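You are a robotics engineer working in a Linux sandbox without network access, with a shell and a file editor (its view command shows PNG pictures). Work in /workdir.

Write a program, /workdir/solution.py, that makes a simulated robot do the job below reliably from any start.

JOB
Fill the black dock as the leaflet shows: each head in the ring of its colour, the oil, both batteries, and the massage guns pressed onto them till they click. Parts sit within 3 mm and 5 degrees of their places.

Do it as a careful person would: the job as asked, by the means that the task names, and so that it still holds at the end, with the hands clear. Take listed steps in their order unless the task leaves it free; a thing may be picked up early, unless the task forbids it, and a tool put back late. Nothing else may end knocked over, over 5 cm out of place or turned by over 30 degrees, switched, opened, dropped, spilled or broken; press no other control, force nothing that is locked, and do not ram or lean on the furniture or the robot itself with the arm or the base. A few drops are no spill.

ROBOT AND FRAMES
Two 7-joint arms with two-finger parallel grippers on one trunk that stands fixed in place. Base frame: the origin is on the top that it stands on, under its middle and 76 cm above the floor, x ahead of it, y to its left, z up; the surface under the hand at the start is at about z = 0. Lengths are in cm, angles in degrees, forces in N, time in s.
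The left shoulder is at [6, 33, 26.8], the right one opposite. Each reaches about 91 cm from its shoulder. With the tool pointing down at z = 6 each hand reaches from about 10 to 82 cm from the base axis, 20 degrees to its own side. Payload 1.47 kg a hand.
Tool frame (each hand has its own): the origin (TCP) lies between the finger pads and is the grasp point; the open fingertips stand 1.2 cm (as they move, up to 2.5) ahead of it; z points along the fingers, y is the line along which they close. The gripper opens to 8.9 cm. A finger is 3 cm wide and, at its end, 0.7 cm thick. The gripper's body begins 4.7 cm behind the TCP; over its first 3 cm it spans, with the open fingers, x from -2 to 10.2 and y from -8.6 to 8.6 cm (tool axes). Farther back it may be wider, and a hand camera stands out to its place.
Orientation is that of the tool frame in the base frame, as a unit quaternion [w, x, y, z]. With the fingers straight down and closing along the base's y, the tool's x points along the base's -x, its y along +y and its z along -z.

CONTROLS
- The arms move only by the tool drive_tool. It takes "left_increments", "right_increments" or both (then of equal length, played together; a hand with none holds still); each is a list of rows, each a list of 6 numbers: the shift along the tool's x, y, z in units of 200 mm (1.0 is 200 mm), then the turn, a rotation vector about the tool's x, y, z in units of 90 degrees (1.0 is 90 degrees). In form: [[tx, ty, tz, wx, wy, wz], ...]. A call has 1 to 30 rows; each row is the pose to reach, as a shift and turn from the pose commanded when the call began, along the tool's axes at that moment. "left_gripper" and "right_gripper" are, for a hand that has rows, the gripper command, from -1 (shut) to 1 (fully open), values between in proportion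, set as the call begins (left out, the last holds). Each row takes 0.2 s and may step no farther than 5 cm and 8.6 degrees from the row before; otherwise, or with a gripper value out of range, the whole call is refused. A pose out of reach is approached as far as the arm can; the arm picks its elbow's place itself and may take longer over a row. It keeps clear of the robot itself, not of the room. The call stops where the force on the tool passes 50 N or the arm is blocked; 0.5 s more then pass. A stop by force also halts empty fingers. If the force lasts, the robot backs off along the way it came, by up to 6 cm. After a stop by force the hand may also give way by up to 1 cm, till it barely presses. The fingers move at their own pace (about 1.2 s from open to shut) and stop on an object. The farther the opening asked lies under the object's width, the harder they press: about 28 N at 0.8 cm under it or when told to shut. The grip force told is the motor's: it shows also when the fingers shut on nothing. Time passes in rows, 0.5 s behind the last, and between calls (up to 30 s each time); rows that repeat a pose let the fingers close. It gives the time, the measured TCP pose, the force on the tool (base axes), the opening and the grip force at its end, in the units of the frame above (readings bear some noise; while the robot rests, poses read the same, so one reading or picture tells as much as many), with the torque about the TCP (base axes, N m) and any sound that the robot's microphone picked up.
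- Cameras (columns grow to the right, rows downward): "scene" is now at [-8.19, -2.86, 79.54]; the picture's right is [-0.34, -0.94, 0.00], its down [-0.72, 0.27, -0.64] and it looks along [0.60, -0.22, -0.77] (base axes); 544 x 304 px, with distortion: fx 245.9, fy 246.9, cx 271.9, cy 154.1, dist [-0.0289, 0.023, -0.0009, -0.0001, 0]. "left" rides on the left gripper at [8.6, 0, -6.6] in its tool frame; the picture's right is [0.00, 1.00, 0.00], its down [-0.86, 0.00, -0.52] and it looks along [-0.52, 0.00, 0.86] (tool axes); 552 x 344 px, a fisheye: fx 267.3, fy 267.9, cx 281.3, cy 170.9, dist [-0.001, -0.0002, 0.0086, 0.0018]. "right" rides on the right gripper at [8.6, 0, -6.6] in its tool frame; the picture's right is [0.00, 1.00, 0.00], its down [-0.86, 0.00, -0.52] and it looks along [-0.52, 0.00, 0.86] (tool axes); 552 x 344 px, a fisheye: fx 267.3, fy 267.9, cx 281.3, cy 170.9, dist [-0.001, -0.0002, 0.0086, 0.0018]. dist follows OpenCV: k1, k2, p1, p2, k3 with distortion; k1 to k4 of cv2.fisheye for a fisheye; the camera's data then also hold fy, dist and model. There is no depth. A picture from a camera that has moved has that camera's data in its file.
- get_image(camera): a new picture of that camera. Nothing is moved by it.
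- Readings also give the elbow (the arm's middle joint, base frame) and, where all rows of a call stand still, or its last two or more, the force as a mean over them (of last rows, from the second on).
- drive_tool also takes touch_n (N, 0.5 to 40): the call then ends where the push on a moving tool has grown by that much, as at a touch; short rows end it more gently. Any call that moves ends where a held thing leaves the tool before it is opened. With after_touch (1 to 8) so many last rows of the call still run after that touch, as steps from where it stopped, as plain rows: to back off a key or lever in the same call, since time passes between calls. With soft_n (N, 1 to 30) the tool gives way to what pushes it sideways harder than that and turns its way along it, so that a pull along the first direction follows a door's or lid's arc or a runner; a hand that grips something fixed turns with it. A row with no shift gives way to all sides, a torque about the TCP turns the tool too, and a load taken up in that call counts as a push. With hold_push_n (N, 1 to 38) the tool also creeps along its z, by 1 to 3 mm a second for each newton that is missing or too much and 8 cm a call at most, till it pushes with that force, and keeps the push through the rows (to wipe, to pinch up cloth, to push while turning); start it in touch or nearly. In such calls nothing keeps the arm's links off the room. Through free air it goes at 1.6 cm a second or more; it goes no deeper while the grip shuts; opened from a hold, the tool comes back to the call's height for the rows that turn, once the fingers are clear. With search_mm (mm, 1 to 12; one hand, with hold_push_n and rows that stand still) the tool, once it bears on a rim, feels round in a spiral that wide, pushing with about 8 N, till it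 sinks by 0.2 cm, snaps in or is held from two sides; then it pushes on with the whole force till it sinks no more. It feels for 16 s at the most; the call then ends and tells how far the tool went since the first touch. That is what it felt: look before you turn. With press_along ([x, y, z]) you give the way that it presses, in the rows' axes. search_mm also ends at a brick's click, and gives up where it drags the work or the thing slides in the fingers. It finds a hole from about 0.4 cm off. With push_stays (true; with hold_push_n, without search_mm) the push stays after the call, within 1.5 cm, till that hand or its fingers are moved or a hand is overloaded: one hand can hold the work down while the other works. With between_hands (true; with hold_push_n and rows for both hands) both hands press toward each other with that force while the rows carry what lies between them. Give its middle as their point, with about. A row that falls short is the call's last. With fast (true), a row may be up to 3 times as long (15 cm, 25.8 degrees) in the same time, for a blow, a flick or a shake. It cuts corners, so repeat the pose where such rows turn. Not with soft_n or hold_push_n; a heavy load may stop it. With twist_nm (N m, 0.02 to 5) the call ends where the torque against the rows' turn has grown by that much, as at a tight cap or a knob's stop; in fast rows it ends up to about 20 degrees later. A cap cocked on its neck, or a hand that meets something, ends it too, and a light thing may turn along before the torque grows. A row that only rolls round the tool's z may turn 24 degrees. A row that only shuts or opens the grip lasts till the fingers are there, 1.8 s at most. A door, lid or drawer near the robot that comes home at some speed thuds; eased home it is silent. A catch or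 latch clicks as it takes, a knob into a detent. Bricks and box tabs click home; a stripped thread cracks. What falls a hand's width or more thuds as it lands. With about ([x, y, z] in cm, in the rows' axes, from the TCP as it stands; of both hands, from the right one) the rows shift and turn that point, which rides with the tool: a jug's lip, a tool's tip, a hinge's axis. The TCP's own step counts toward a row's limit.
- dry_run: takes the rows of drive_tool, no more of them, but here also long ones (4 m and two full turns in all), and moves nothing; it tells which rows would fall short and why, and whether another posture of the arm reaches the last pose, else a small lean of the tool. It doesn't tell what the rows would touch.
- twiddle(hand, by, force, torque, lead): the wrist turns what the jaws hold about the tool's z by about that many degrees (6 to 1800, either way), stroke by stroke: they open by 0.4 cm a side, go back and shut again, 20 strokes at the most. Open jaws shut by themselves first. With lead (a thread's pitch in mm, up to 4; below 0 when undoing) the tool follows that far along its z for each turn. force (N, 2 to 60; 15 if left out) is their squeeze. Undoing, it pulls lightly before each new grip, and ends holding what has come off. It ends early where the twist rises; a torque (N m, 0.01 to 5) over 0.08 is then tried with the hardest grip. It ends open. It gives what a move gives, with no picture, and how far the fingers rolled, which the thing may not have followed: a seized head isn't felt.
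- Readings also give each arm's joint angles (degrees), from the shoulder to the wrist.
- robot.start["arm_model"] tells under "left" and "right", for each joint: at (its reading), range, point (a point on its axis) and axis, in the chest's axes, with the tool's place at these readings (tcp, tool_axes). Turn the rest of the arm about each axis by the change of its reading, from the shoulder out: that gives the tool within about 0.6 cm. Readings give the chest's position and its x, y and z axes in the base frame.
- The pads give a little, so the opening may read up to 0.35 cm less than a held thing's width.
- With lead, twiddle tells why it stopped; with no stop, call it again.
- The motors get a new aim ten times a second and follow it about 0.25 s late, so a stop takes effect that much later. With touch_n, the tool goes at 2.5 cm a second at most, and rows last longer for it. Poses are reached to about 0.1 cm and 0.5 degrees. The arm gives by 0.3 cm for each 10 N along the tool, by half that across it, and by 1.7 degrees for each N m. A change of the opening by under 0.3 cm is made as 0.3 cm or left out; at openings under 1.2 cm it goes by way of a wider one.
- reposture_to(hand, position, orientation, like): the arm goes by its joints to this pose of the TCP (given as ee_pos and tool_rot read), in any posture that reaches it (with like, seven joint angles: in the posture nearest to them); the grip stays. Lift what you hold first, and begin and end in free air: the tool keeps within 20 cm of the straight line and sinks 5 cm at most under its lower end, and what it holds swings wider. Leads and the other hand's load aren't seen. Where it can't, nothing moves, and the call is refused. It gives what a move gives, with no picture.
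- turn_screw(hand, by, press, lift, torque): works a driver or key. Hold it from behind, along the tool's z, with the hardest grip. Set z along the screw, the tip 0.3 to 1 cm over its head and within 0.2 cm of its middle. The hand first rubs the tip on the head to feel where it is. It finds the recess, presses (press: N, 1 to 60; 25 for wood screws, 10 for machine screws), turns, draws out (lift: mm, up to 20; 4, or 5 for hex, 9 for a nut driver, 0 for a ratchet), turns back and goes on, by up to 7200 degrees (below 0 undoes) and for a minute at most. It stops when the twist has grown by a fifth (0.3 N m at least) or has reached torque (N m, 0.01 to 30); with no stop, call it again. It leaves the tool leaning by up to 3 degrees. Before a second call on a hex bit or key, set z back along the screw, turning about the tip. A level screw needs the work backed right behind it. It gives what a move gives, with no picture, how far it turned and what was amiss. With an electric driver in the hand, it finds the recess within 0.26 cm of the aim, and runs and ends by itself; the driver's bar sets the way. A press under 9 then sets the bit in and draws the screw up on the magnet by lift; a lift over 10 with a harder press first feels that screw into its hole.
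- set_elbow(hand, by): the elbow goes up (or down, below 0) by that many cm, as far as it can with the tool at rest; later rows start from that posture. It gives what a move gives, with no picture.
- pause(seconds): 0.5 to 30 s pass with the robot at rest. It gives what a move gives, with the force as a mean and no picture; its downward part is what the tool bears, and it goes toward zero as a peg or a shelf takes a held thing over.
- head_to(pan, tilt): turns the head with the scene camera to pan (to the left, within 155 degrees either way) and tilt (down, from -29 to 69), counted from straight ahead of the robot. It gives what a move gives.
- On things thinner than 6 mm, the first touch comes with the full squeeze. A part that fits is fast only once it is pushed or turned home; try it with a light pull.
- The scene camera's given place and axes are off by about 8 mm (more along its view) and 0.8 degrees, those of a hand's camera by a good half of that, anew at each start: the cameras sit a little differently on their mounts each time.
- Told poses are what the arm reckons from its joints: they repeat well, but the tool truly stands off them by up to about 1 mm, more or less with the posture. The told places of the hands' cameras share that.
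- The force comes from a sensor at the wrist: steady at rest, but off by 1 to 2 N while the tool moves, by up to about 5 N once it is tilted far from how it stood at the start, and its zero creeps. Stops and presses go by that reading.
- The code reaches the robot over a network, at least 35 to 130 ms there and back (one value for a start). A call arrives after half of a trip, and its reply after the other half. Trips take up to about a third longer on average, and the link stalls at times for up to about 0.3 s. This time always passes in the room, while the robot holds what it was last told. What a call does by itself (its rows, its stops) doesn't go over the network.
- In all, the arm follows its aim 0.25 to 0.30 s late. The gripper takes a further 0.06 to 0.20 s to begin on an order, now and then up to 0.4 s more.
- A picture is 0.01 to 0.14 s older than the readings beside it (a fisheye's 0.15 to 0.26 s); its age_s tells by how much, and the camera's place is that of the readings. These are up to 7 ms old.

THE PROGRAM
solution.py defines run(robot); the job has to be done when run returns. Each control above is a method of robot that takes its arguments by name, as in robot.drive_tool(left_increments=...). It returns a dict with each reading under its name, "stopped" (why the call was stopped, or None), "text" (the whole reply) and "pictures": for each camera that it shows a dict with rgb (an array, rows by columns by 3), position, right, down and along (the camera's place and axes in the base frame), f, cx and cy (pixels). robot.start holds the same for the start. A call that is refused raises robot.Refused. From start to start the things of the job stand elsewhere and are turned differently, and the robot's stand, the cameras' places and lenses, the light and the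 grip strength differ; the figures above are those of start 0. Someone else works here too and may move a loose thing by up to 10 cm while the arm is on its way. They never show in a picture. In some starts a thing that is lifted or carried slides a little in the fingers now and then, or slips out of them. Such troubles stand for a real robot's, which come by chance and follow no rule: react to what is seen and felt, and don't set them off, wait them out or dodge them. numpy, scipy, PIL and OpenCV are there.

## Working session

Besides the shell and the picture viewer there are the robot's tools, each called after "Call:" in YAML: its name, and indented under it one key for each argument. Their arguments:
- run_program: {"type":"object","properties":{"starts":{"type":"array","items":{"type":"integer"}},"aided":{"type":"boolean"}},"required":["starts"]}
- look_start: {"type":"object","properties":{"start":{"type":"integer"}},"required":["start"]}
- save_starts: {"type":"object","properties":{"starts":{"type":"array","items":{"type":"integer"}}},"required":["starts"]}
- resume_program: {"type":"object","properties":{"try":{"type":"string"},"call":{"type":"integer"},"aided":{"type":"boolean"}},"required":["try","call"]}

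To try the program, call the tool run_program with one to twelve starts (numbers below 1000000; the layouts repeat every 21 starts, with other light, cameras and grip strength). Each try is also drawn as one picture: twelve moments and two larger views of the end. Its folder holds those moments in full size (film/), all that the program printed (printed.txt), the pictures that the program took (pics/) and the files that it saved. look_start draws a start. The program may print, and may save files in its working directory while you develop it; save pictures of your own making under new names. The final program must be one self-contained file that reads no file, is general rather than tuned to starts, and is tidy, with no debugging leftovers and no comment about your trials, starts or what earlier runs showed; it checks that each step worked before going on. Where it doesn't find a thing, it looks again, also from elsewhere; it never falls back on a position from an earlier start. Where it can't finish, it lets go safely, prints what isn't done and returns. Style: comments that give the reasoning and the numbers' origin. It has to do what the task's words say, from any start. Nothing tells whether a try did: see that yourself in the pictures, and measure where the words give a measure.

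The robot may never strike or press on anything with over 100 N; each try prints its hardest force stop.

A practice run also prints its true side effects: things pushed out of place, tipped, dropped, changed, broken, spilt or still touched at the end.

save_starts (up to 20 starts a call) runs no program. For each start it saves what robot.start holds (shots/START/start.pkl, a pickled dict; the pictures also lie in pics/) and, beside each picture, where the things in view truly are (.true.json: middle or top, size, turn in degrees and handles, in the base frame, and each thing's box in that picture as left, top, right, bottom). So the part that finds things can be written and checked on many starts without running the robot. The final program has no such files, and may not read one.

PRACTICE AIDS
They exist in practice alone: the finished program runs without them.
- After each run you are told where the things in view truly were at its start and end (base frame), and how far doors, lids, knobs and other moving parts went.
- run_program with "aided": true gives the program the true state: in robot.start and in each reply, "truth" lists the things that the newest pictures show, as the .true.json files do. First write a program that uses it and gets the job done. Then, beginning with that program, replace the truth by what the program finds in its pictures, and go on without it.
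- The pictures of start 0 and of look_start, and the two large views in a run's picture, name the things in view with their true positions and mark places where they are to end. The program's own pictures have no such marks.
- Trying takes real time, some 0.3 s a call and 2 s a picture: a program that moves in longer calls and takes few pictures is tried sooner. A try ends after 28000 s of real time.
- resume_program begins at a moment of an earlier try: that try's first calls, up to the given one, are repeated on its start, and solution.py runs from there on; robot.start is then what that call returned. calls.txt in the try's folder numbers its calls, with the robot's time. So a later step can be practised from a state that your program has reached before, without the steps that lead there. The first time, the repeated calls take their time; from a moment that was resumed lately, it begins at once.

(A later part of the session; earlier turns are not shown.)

View /workdir/v/b.png

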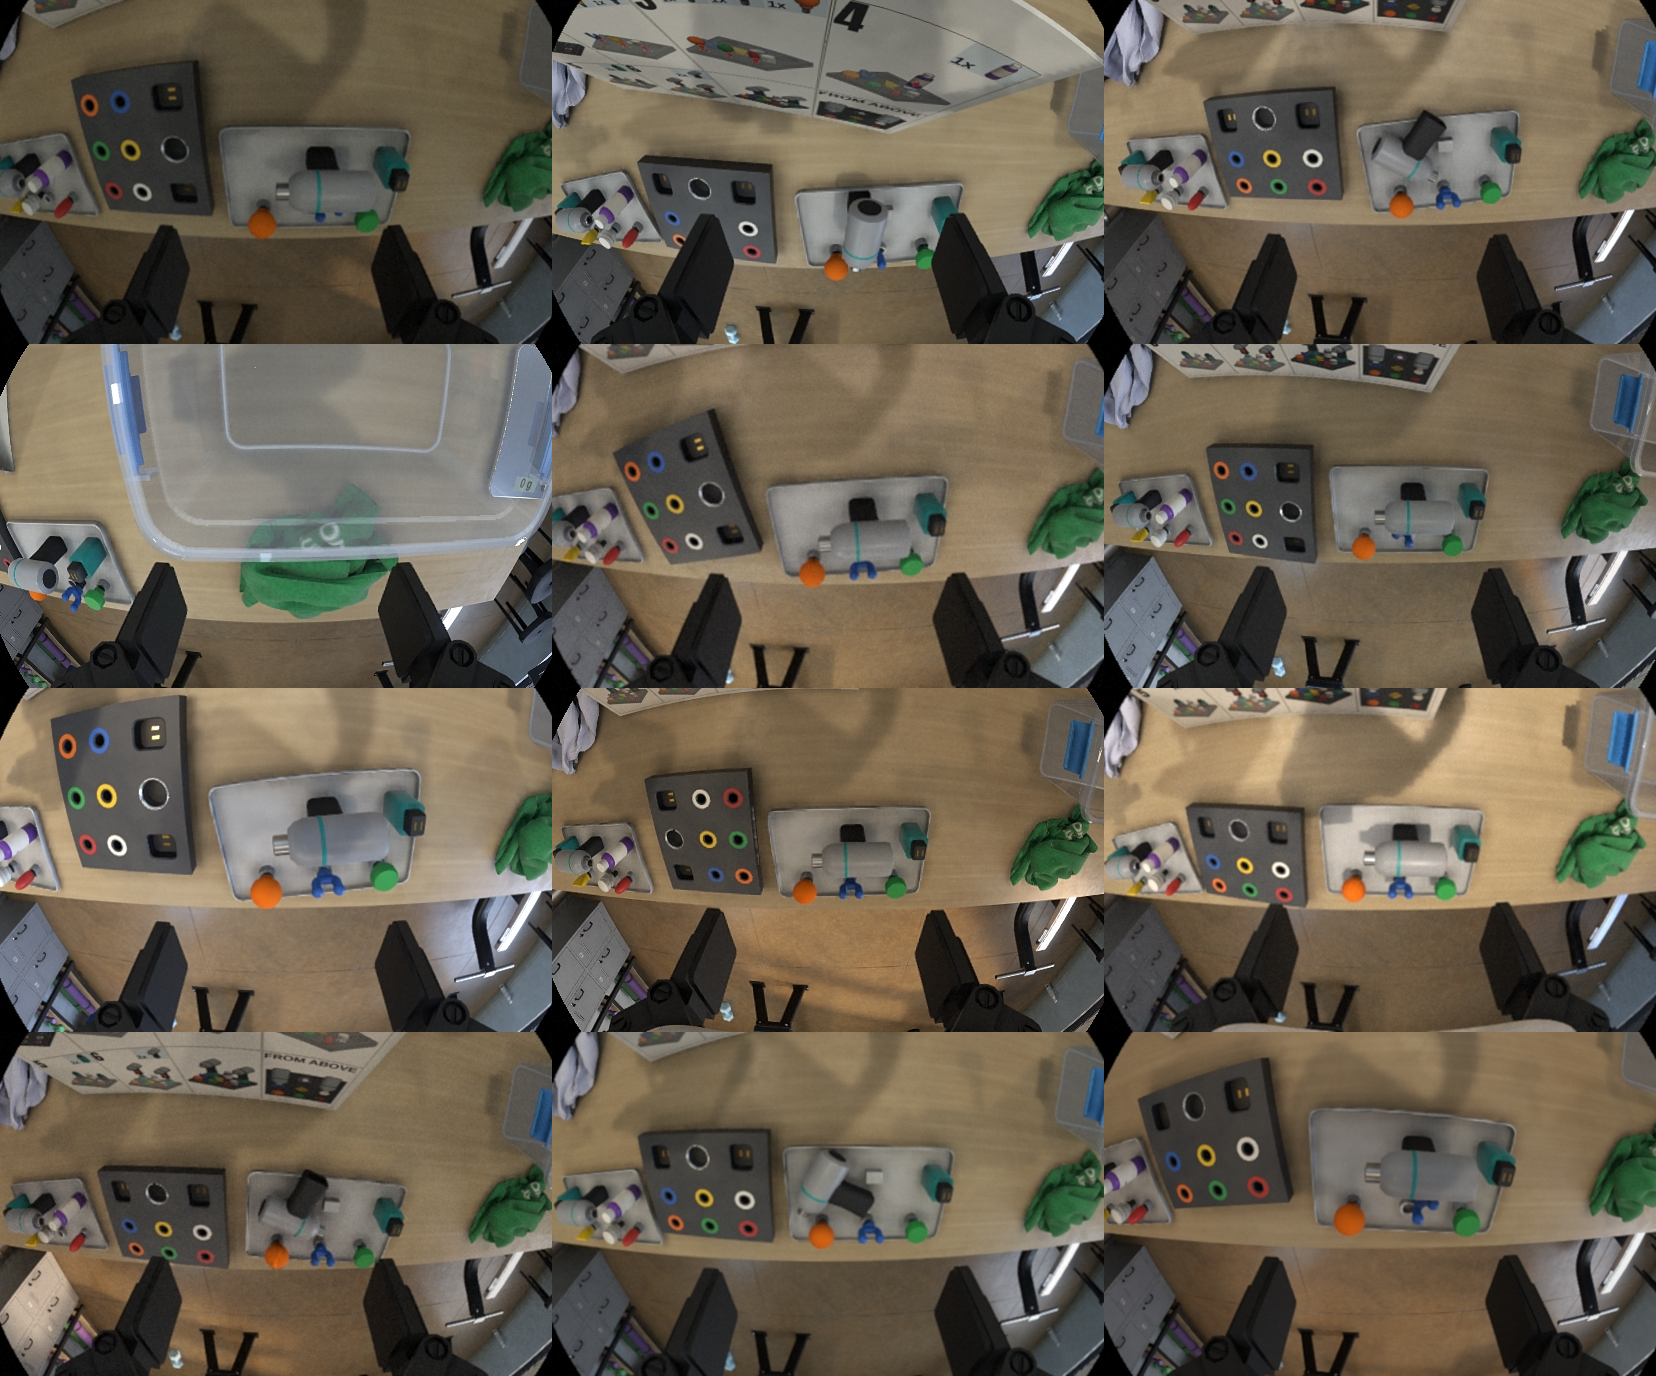

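```bash
cd /workdir; cat > tools/base.py <<'E'
import numpy as np, cv2, json, pickle, time
from scipy.spatial.transform import Rotation as Rot
DOWN=np.diag([-1.,1.,-1.])
def rz(a): return Rot.from_euler('z',a,degrees=True).as_matrix()
def ry(a): return Rot.from_euler('y',a,degrees=True).as_matrix()
def rx(a): return Rot.from_euler('x',a,degrees=True).as_matrix()
def q2m(q): return Rot.from_quat([q[1],q[2],q[3],q[0]]).as_matrix()
def m2q(R):
    q=Rot.from_matrix(R).as_quat(); return [float(q[3]),float(q[0]),float(q[1]),float(q[2])]
class Bot:
    def __init__(s,robot): s.r=robot; s.last=robot.start; s.n=0
    def pose(s,h): return np.array(s.last[h+'_ee_pos'],float),q2m(s.last[h+'_tool_rot'])
    def move(s,h,p=None,R=None,grip=None,step=4.5,turn=8.,hold=0,**kw):
        p0,R0=s.pose(h)
        p=p0 if p is None else np.array(p,float); R=R0 if R is None else R
        d=R0.T@(p-p0); w=Rot.from_matrix(R0.T@R).as_rotvec(degrees=True)
        n=int(max(1,np.ceil(np.linalg.norm(d)/step),np.ceil(np.linalg.norm(w)/turn)))
        if n+hold>30:
            f=.5; s.move(h,p0+f*(p-p0),R0@Rot.from_rotvec(w*f,degrees=True).as_matrix(),grip,step,turn,**kw)
            if s.last['stopped']: return s.last
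            return s.move(h,p,R,grip,step,turn,hold,**kw)
        rows=[[float(v) for v in np.r_[d*k/n/20,w*k/n/90]] for k in list(range(1,n+1))+[n]*hold]
        a={h+'_increments':rows}
        if grip is not None: a[h+'_gripper']=grip
        s.last=s.r.drive_tool(**a,**kw)
        print('move',h,np.round(p,2),'->',s.last[h+'_ee_pos'],'rot err %.1f'%np.degrees(Rot.from_matrix(s.pose(h)[1].T@R).magnitude()),'F',s.last[h+'_wrist_force'],'T',s.last[h+'_wrist_torque'],'w',s.last[h+'_width'],s.last[h+'_finger_force'],'J',s.last[h+'_joint angles'],'t',s.last['time'],s.last['stopped'] or '',s.last.get('sound') or '')
        return s.last
    def pic(s,h,tag=None):
        r=s.r.get_image(camera=h); p=r['pictures'][h]
        pickle.dump(dict(pic=p,truth=r.get('truth'),pose=s.pose(h) if h!='scene' else None),open('p_%s.pkl'%(tag or s.n),'wb')); s.n+=1
        return r
E
cat > tools/e1.py <<'E'
def run(robot):
    b=Bot(robot)
    r=b.move('left',[50,5,36],DOWN@np.eye(3))
    print(r.keys()); print(r['text']); print(r['pictures'].keys())
    for yaw in (90,-90):
        print(robot.dry_run(left_increments=[[0,0,0,0,0,yaw/90],[0,0,0,0,0,yaw/45*.99]])['text'])
    b.move('left',[52,-5,36],rz(-85)@DOWN)
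    b.move('left',[52,-10,32],rz(-170)@DOWN)
    r=b.pic('left'); print(r.keys()); print(r['text'])
    b.move('left',[48,-12,26],ry(25)@rz(-175)@DOWN)
    b.pic('left')
    b.move('left',[45,-12,21],ry(35)@rz(-175)@DOWN)
    b.pic('left')
    b.move('left',[41,-2,20],ry(30)@rz(-175)@DOWN)
    b.pic('left')
    b.move('left',[42,-22,20],ry(30)@rz(-175)@DOWN)
    b.pic('left')
E
cat tools/base.py tools/e1.py > solution.py
```

```text
(no output)
```

Call:
run_program:
  starts: [0]
  aided: true

```text
start 0: the program ran to its end; ended at 10 s after 14 calls; force stops 0; side effects: none; picture: runs/004_start0/film.png
truly, at the start (base frame, cm): massage gun dock middle [51.3, -27.1, 1.4], turned 10.0 degrees; ball massage head middle [62.0, -4.9, 3.9], turned 94.0 degrees; flat massage head middle [60.8, 11.1, 3.0], turned 94.0 degrees; bullet massage head middle [63.5, -47.4, 3.8], turned 87.0 degrees; fork massage head middle [58.8, 2.9, 3.6], turned 142.0 degrees; wedge massage head middle [62.8, -63.4, 3.6], turned 87.0 degrees; cushion massage head middle [61.7, -52.3, 3.5], turned 107.0 degrees; massage oil bottle middle [54.9, -44.4, 5.4], turned 87.0 degrees; gun battery middle [54.0, -65.4, 4.1], turned 87.0 degrees; gun battery middle [52.0, 12.9, 4.1], turned 94.0 degrees; massage gun middle [54.4, -54.9, 6.0], turned 177.0 degrees; massage gun middle [52.7, 2.4, 6.0], turned 4.0 degrees; right massage gun parts tray middle [56.7, 2.8, 1.0], turned 94.0 degrees; massage gun dock leaflet middle [24.0, -11.8, 13.3], turned 96.0 degrees; left massage gun parts tray middle [58.4, -55.2, 1.0], turned 87.0 degrees; table box left latch middle [31.3, 32.7, 11.9], turned to 148.0 degrees (shut 0.0, open 150.0)
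truly, at the end (base frame, cm): massage gun dock middle [51.3, -27.1, 1.4], turned 10.0 degrees; ball massage head middle [62.0, -4.9, 3.9], turned 94.0 degrees; flat massage head middle [60.8, 11.1, 3.0], turned 94.0 degrees; bullet massage head middle [63.5, -47.4, 3.8], turned 87.0 degrees; fork massage head middle [58.8, 2.9, 3.6], turned 142.0 degrees; wedge massage head middle [62.8, -63.4, 3.6], turned 87.0 degrees; cushion massage head middle [61.7, -52.3, 3.5], turned 107.0 degrees; massage oil bottle middle [54.9, -44.4, 5.4], turned 87.0 degrees; gun battery middle [54.0, -65.4, 4.1], turned 87.0 degrees; gun battery middle [52.0, 12.9, 4.1], turned 94.0 degrees; massage gun middle [54.4, -54.9, 6.0], turned 177.0 degrees; massage gun middle [52.7, 2.4, 6.0], turned 4.0 degrees; right massage gun parts tray middle [56.7, 2.8, 1.0], turned 94.0 degrees; massage gun dock leaflet middle [24.0, -11.8, 13.3], turned 96.0 degrees; left massage gun parts tray middle [58.4, -55.2, 1.0], turned 87.0 degrees; tee shirt middle [11.4, -56.0, 2.2], its own corners (two of the hem, then the upper outer ends) [[-14.1, -44.6, 0.3], [-14.0, -60.9, 0.9], [20.4, -65.5, 3.5], [21.5, -45.3, 4.6]], the middle of its top edge [33.5, -56.4, 0.8], 34% lying open
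truly, parts that move: table box left latch turns from 0 (shut) to 150 (open) degrees: 148 at the start, 148 to 148 on the way, 148 at the end
ft_tool_rot', 'left_wrist_force', 'left_wrist_torque', 'left_width', 'left_finger_force', 'left_joint angles', 'left_elbow', 'right_ee_pos', 'right_tool_rot', 'right_wrist_force', 'right_wrist_torque', 'right_width', 'right_finger_force', 'right_joint angles', 'right_elbow', "left joints allow a turn about the tool's z of", 'chest position', 'chest axes', 'head pan, tilt', 'truth', 'pictures'])
time: 1.2
left_ee_pos: [49.98, 5.02, 36.04]
left_tool_rot: [0.0, -0.001, 1.0, -0.001]
left_wrist_force: [-0.1, 0.1, 0.7]
left_wrist_torque: [-0.01, -0.01, 0.01]
left_width: 8.88
left_finger_force: 0.0
left_joint angles: [18.9, 9.5, 15.4, 83.9, -2.5, 86.8, -145.7]
left_elbow: [14.9, 28.51, 54.89]
right_ee_pos: [37.06, -44.92, 35.49]
right_tool_rot: [-0.001, 0.0, 1.0, 0.002]
right_wrist_force: [0.0, 0.0, 0.0]
right_wrist_torque: [0.01, -0.01, 0.0]
right_width: 8.88
right_finger_force: 0.0
right_joint angles: [-52.9, -31.0, 23.1, 122.0, 11.8, 87.2, 146.5]
right_elbow: [1.01, -23.0, 54.41]
left joints allow a turn about the tool's z of: [30.0, -320.0]
chest position: [0.02, -0.0, 26.79]
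chest axes: [[1.0, 0.0001, 0.0], [-0.0001, 1.0, 0.0], [0.0, 0.0, 1.0]]
head pan, tilt: [-20.1, 50.5]
dict_keys([])
left hand would fall short: row 1, 2 (row 1: joint 7 at its end (1 is at the shoulder); short by 0.0 cm and 19.0 degrees; another posture of the arm reaches the last pose)
every row is in reach
move left [52. -5. 36.] -> [51.42, -2.63, 35.97] rot err 20.5 F [0.0, 0.0, 0.1] T [0.0, 0.0, 0.02] w 8.88 0.1 J [0.4, 65.3, 114.3, 59.9, -78.1, 122.4, -175.4] t 4.7  
move left [ 52. -10.  32.] -> [51.41, -2.65, 35.96] rot err 105.0 F [0.2, 0.3, 0.0] T [-0.05, 0.05, 0.0] w 8.88 0.0 J [4.3, 71.4, 125.1, 59.7, -90.0, 129.3, -175.2] t 6.3  
dict_keys(['stopped', 'text', 'taken', 'truth', 'pictures'])
taken
move left [ 48. -12.  26.] -> [51.41, -2.66, 35.95] rot err 111.9 F [0.1, 0.0, 0.3] T [0.01, 0.03, 0.01] w 8.88 0.2 J [4.3, 71.4, 125.1, 59.7, -90.0, 129.3, -175.2] t 7.2  
move left [ 45. -12.  21.] -> [51.44, -2.57, 35.76] rot err 113.0 F [-0.1, 0.2, 0.2] T [-0.06, -0.03, 0.01] w 8.88 0.0 J [4.7, 73.3, 128.0, 60.5, -92.6, 130.6, -175.4] t 8.2  
move left [41. -2. 20.] -> [51.35, -2.57, 35.61] rot err 112.0 F [0.3, 0.2, 0.1] T [-0.03, 0.04, 0.0] w 8.88 0.1 J [4.4, 73.6, 128.0, 61.3, -92.4, 130.6, -175.0] t 9.2  
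move left [ 42. -22.  20.] -> [51.31, -2.61, 35.56] rot err 111.7 F [0.3, -0.1, 0.3] T [0.01, 0.05, 0.01] w 8.88 0.1 J [4.4, 73.7, 128.0, 61.2, -92.1, 130.5, -175.2] t 10.1
```

```bash
cd /workdir; cat > tools/e1.py <<'E'
def run(robot):
    b=Bot(robot)
    b.move('left',[52,-5,36],rz(85)@DOWN)
    b.move('left',[52,-10,32],rz(170)@DOWN)
    r=b.pic('left')
    b.move('left',[48,-12,26],ry(25)@rz(185)@DOWN)
    b.pic('left')
    b.move('left',[45,-12,21],ry(35)@rz(185)@DOWN)
    b.pic('left')
    for y in (1,-8,-17,-25):
        b.move('left',[39,y,20],ry(30)@rz(185)@DOWN)
        b.pic('left')
        b.move('left',[39,y,13],ry(30)@rz(185)@DOWN)
        b.pic('left')
        b.move('left',[39,y,20],ry(30)@rz(185)@DOWN)
E
cat tools/base.py tools/e1.py > solution.py
```

```text
(no output)
```

Call:
run_program:
  starts: [0]
  aided: true

```text
start 0: the program ran to its end; ended at 23 s after 27 calls; force stops 0; side effects: none; picture: runs/005_start0/film.png
truly, at the start (base frame, cm): massage gun dock middle [51.3, -27.1, 1.4], turned 10.0 degrees; ball massage head middle [62.0, -4.9, 3.9], turned 94.0 degrees; flat massage head middle [60.8, 11.1, 3.0], turned 94.0 degrees; bullet massage head middle [63.5, -47.4, 3.8], turned 87.0 degrees; fork massage head middle [58.8, 2.9, 3.6], turned 142.0 degrees; wedge massage head middle [62.8, -63.4, 3.6], turned 87.0 degrees; cushion massage head middle [61.7, -52.3, 3.5], turned 107.0 degrees; massage oil bottle middle [54.9, -44.4, 5.4], turned 87.0 degrees; gun battery middle [54.0, -65.4, 4.1], turned 87.0 degrees; gun battery middle [52.0, 12.9, 4.1], turned 94.0 degrees; massage gun middle [54.4, -54.9, 6.0], turned 177.0 degrees; massage gun middle [52.7, 2.4, 6.0], turned 4.0 degrees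; right massage gun parts tray middle [56.7, 2.8, 1.0], turned 94.0 degrees; massage gun dock leaflet middle [24.0, -11.8, 13.3], turned 96.0 degrees; left massage gun parts tray middle [58.4, -55.2, 1.0], turned 87.0 degrees; table box left latch middle [31.3, 32.7, 11.9], turned to 148.0 degrees (shut 0.0, open 150.0)
truly, at the end (base frame, cm): massage gun dock middle [51.3, -27.1, 1.4], turned 10.0 degrees; ball massage head middle [62.0, -4.9, 3.9], turned 94.0 degrees; bullet massage head middle [63.5, -47.4, 3.8], turned 87.0 degrees; wedge massage head middle [62.8, -63.4, 3.6], turned 87.0 degrees; cushion massage head middle [61.7, -52.3, 3.5], turned 107.0 degrees; massage oil bottle middle [54.9, -44.4, 5.4], turned 87.0 degrees; gun battery middle [54.0, -65.4, 4.1], turned 87.0 degrees; gun battery middle [52.0, 12.9, 4.1], turned 94.0 degrees; massage gun middle [54.4, -54.9, 6.0], turned 177.0 degrees; massage gun middle [52.7, 2.4, 6.0], turned 4.0 degrees; massage gun dock leaflet middle [24.0, -11.8, 13.3], turned 96.0 degrees; right massage gun parts tray middle [56.7, 2.8, 1.0], turned 94.0 degrees; left massage gun parts tray middle [58.4, -55.2, 1.0], turned 87.0 degrees; tee shirt middle [11.4, -56.0, 2.2], its own corners (two of the hem, then the upper outer ends) [[-14.1, -44.6, 0.3], [-14.0, -60.9, 0.9], [20.4, -65.5, 3.5], [21.5, -45.3, 4.6]], the middle of its top edge [33.5, -56.4, 0.8], 34% lying open
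truly, parts that move: table box left latch turns from 0 (shut) to 150 (open) degrees: 148 at the start, 148 to 148 on the way, 148 at the end
-10.06, 32.12] rot err 0.3 F [0.5, 0.0, 0.6] T [-0.02, 0.07, 0.01] w 8.88 0.0 J [44.9, 36.1, -3.4, 51.1, 2.0, 92.8, 32.0] t 5.7  
move left [ 48. -12.  26.] -> [49.85, -10.93, 28.85] rot err 14.2 F [0.1, 0.2, 0.1] T [-0.04, 0.02, 0.01] w 8.88 0.0 J [41.5, 55.7, 0.0, 21.4, 8.6, 112.9, 41.7] t 7.1  
move left [ 45. -12.  21.] -> [48.11, -11.15, 26.16] rot err 15.3 F [-0.1, 0.3, 0.2] T [-0.04, -0.03, 0.02] w 8.88 0.1 J [39.4, 57.5, 5.5, 23.5, 9.4, 114.4, 45.8] t 8.4  
move left [39.  1. 20.] -> [39.03, 1.07, 19.99] rot err 0.5 F [-0.1, -0.1, 0.4] T [0.02, -0.05, 0.01] w 8.88 0.0 J [39.0, 18.6, -4.4, 97.7, 17.8, 88.9, 35.2] t 10.3  
move left [39.  1. 13.] -> [38.94, 0.94, 13.07] rot err 0.2 F [-0.1, 0.0, 1.0] T [-0.03, -0.1, 0.03] w 8.88 0.1 J [38.8, 23.5, -3.6, 102.4, 18.4, 80.2, 32.7] t 11.4  
move left [39.  1. 20.] -> [38.96, 1.02, 19.96] rot err 0.1 F [-0.3, 0.5, 0.0] T [-0.06, -0.05, 0.05] w 8.88 0.1 J [38.3, 19.0, -3.5, 97.2, 17.6, 89.4, 35.5] t 12.6  
move left [39. -8. 20.] -> [39.12, -8.09, 19.98] rot err 0.3 F [0.4, 0.2, 0.4] T [-0.05, -0.01, 0.03] w 8.88 0.2 J [42.1, 31.1, 0.0, 79.6, 19.4, 92.6, 43.8] t 13.8  
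move left [39. -8. 13.] -> [38.98, -7.96, 13.04] rot err 0.1 F [-0.5, 0.2, 0.7] T [-0.04, -0.12, 0.03] w 8.88 0.1 J [44.2, 33.9, -2.4, 86.6, 21.0, 83.3, 39.9] t 15.0  
move left [39. -8. 20.] -> [38.98, -7.93, 19.96] rot err 0.5 F [0.0, 0.0, 0.3] T [-0.01, -0.05, 0.01] w 8.88 0.1 J [43.5, 30.0, -2.1, 81.3, 20.5, 91.7, 43.3] t 16.1  
move left [ 39. -17.  20.] -> [38.96, -17.09, 19.94] rot err 0.2 F [-0.4, 0.6, -0.3] T [-0.08, -0.04, 0.05] w 8.88 0.0 J [46.9, 48.2, 1.1, 52.2, 21.3, 100.1, 52.5] t 17.5  
move left [ 39. -17.  13.] -> [39.07, -16.98, 13.07] rot err 0.4 F [-0.1, 0.0, 0.7] T [0.0, -0.06, 0.02] w 8.88 0.0 J [47.0, 49.3, 1.1, 61.3, 21.2, 90.5, 48.9] t 18.6  
move left [ 39. -17.  20.] -> [38.94, -16.96, 19.9] rot err 0.3 F [-0.6, 0.4, -0.4] T [-0.06, -0.07, 0.05] w 8.88 0.2 J [46.7, 47.9, 1.6, 52.7, 20.7, 99.9, 52.9] t 19.8  
move left [ 39. -25.  20.] -> [38.95, -20.26, 20.06] rot err 0.3 F [-0.4, 0.2, 0.6] T [-0.04, -0.09, 0.02] w 8.88 0.1 J [48.0, 65.7, 3.9, 21.2, 20.4, 111.6, 59.7] t 20.8  
move left [ 39. -25.  13.] -> [38.89, -20.58, 19.02] rot err 0.3 F [-0.6, 0.3, 0.2] T [-0.05, -0.1, 0.04] w 8.88 0.1 J [48.0, 68.1, 6.3, 18.6, 18.3, 111.7, 60.5] t 22.0  
move left [ 39. -25.  20.] -> [38.83, -20.72, 19.14] rot err 0.3 F [-0.1, 0.4, 0.3] T [-0.07, -0.05, 0.05] w 8.88 0.2 J [47.8, 65.8, 6.6, 22.7, 18.0, 109.9, 60.1] t 22.9
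```

```bash
cd /workdir; ls runs/005_start0 runs/005_start0/pics; cat > tools/pk.py <<'E'
import sys,pickle,cv2,numpy as np
# pk.py out scale cols flip pkls...
out=sys.argv[1]; s=float(sys.argv[2]); cols=int(sys.argv[3]); flip=int(sys.argv[4]); ims=[]
for f in sys.argv[5:]:
    crop=None
    if ':' in f:
        f,c=f.split(':'); crop=list(map(int,c.split(',')))
    im=pickle.load(open(f,'rb'))['pic']['rgb'][:,:,::-1]
    if crop: im=im[crop[1]:crop[3],crop[0]:crop[2]]
    if flip: im=im[::-1,::-1]
    ims.append(cv2.resize(im,None,fx=s,fy=s,interpolation=cv2.INTER_CUBIC if s>1 else cv2.INTER_AREA))
h=max(i.shape[0] for i in ims); w=max(i.shape[1] for i in ims)
rows=(len(ims)+cols-1)//cols
M=np.zeros((rows*h,cols*w,3),np.uint8)
for k,i in enumerate(ims): M[k//cols*h:k//cols*h+i.shape[0],k%cols*w:k%cols*w+i.shape[1]]=i
cv2.imwrite(out,M)
E
python3 tools/pk.py v/a.png 1.6 2 1 runs/005_start0/p_{3,4,5,6,7,8}.pkl
```

```text
runs/005_start0:
calls.txt
film
film.png
p_0.pkl
p_1.pkl
p_10.pkl
p_2.pkl
p_3.pkl
p_4.pkl
p_5.pkl
p_6.pkl
p_7.pkl
p_8.pkl
p_9.pkl
pics
printed.txt
solution.py

runs/005_start0/pics:
000_left.json
000_left.png
000_right.json
000_right.png
000_scene.json
000_scene.png
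004_left.json
004_left.png
006_left.json
006_left.png
008_left.json
008_left.png
010_left.json
010_left.png
013_left.json
013_left.png
016_left.json
016_left.png
018_left.json
018_left.png
022_left.json
022_left.png
024_left.json
024_left.png
027_left.json
027_left.png
029_left.json
029_left.png
```

View /workdir/v/a.png

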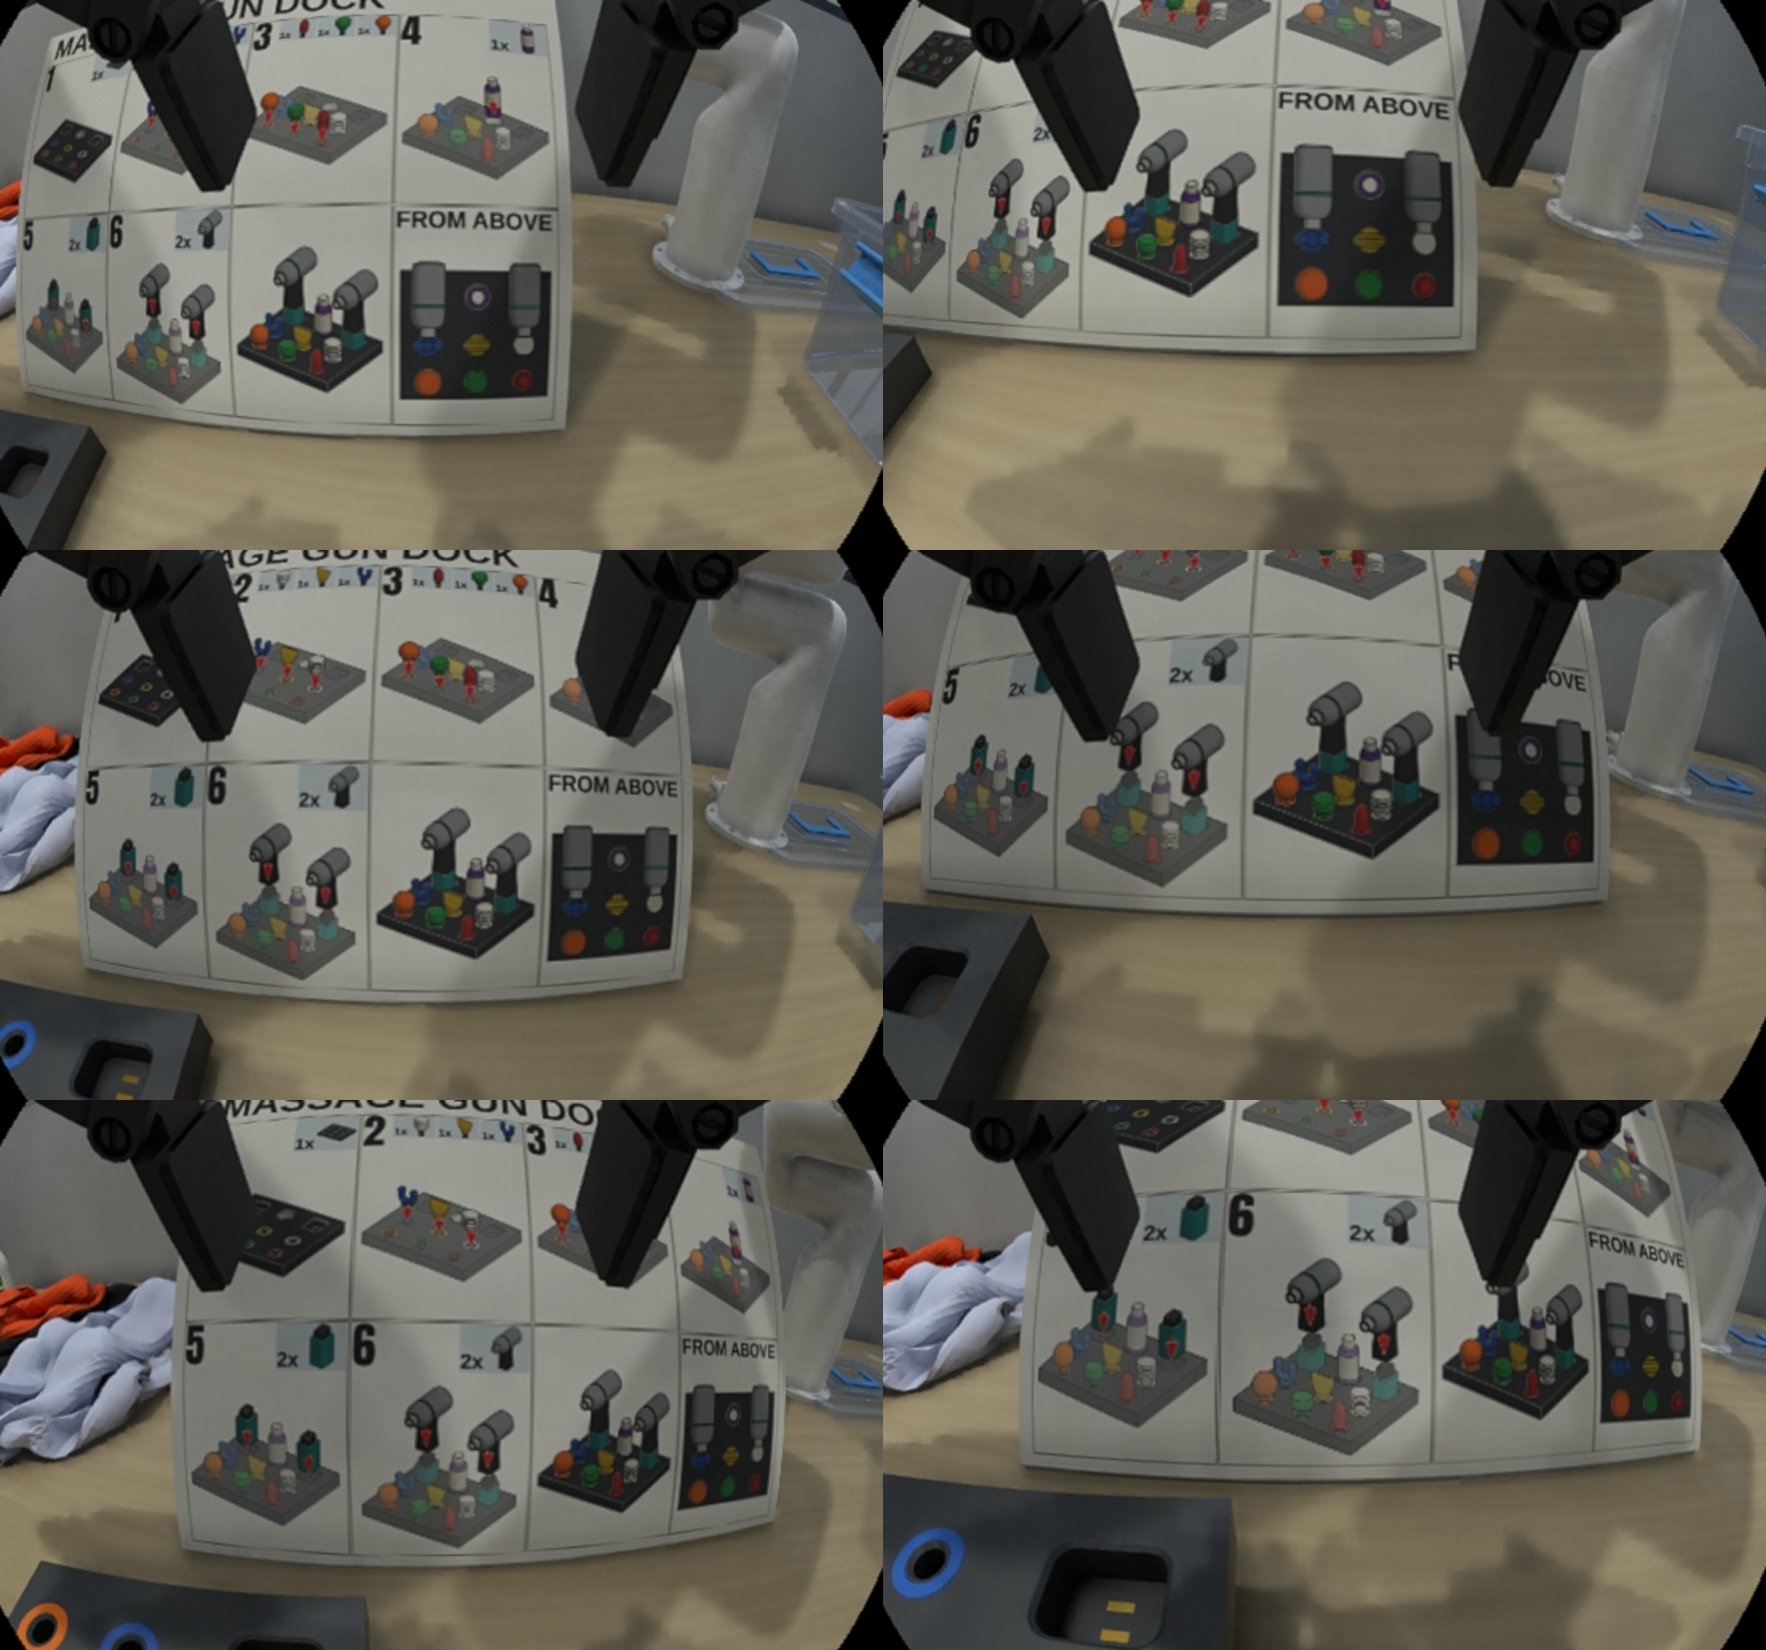

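```bash
cd /workdir; python3 tools/pk.py v/a.png 4.5 2 1 runs/005_start0/p_4.pkl:170,130,310,300 runs/005_start0/p_4.pkl:295,130,435,300  runs/005_start0/p_8.pkl:330,100,470,290 runs/005_start0/p_7.pkl:210,190,350,344
```

```text
(no output)
```

View /workdir/v/a.png

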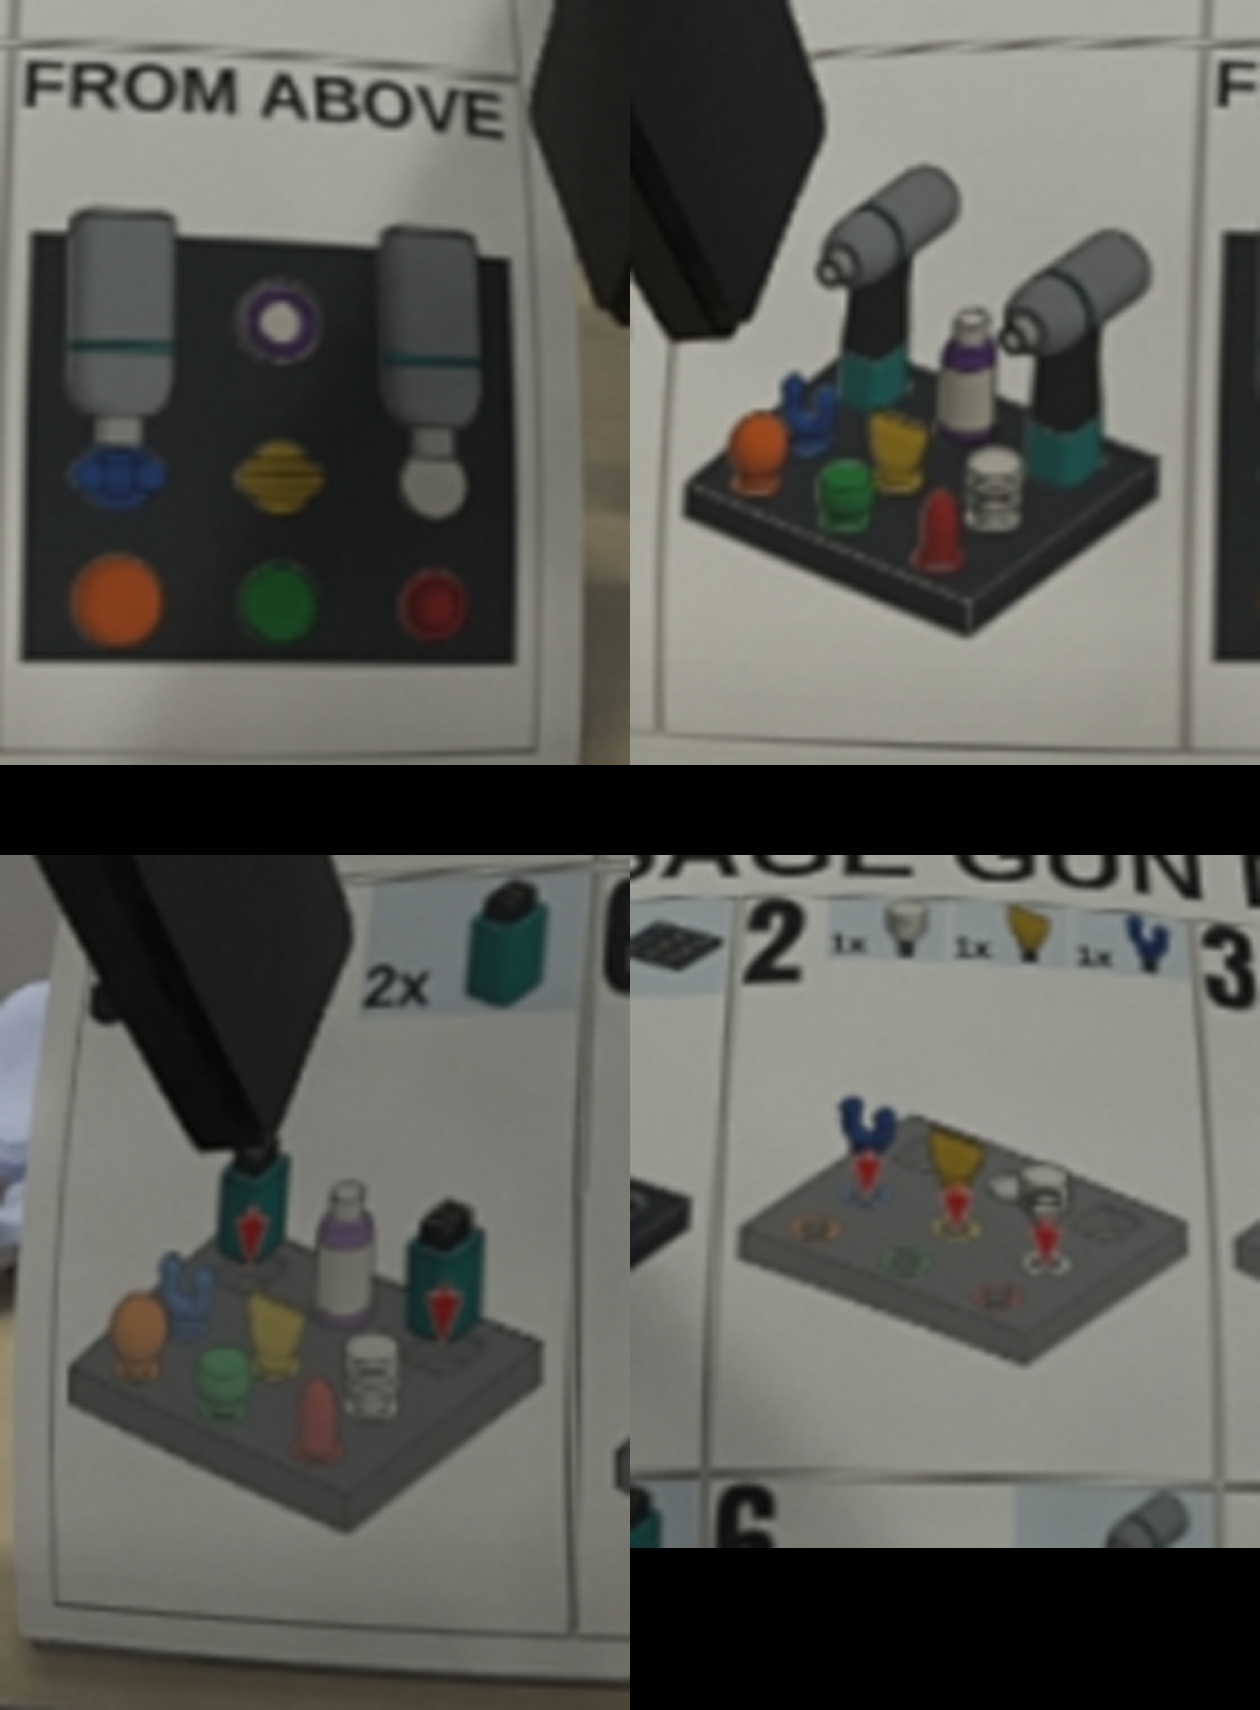

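View /workdir/runs/005_start0/film.png

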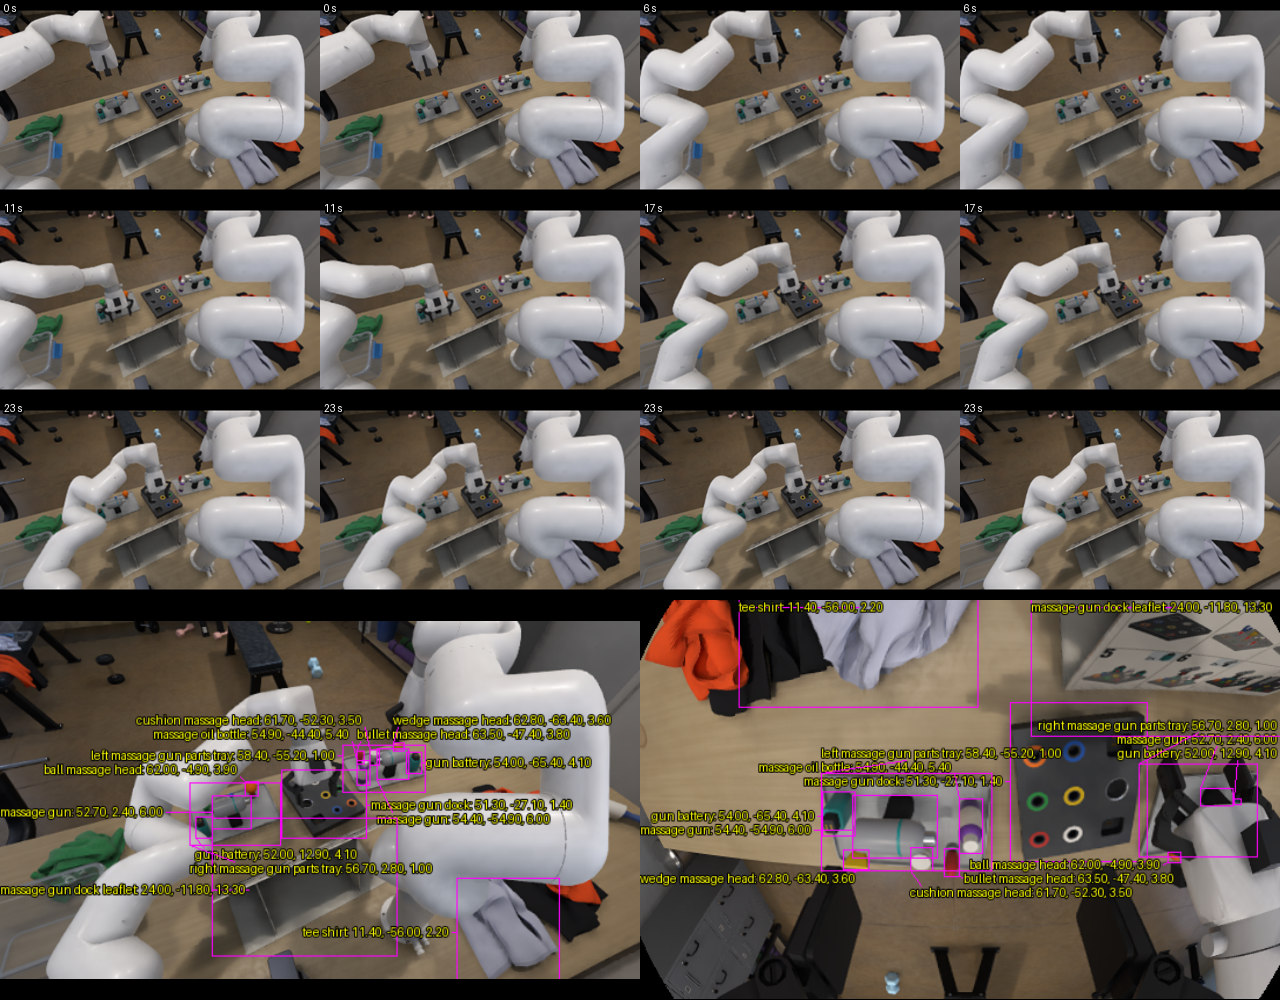

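```bash
cd /workdir; cat >> tools/base.py <<'E'
CAM=np.array([8.6,0,-6.6]); CAL=np.array([-.517,0,.856])
def viewpose(target,dist,yaw,pitch):
    # pitch: camera's angle from straight down
    R=rz(yaw)@ry(-(pitch-31.1))@DOWN
    return np.array(target,float)-R@(CAL*dist+CAM),R
E
cat > tools/e1.py <<'E'
def run(robot):
    b=Bot(robot)
    T={ (t['name'],t['centre'][1]>-25):t for t in robot.start['truth']}
    dock=[t for t in robot.start['truth'] if t['name']=='massage gun dock'][0]['centre']
    b.move('left',[45,25,33],DOWN)
    b.move('right',[45,-35,33],DOWN)
    c=[dock[0],dock[1],2.8]
    for k,(d,yaw,pitch) in enumerate([(28,0,10),(22,0,10),(24,-25,20),(25,45,20),(24,90,15),(24,135,15),(24,180,10),(24,230,10),(24,135,25),(24,45,10)]):
        p,R=viewpose(c,d,yaw,pitch); b.move('right',p,R); b.pic('right','d%d'%k)
    b.move('right',[50,-45,26],DOWN)
    for k,(c,d,yaw,pitch) in enumerate([([60,-52,3],28,0,10),([58,-44,5],22,0,40),([58,-62,5],22,0,40),([59,-52,5],22,70,35),([63,-52,4],22,150,20),([63,-60,4],19,180,15),([63,-45,4],19,180,15),([60,-52,5],24,270,25)]):
        p,R=viewpose(c,d,yaw,pitch); b.move('right',p,R); b.pic('right','r%d'%k)
    b.move('right',[50,-50,28],rz(140)@DOWN)
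    for k,(c,d,yaw,pitch) in enumerate([([60,8,3],28,0,10),([58,4,3],20,0,20),([58,16,5],22,0,40),([59,4,3],20,70,25),([63,8,4],20,150,20),([63,12,4],18,180,15),([63,2,4],18,180,15),([60,6,4],22,270,25)]):
        p,R=viewpose(c,d,yaw,pitch); b.move('left',p,R); b.pic('left','l%d'%k)
E
cat tools/base.py tools/e1.py > solution.py
```

```text
(no output)
```

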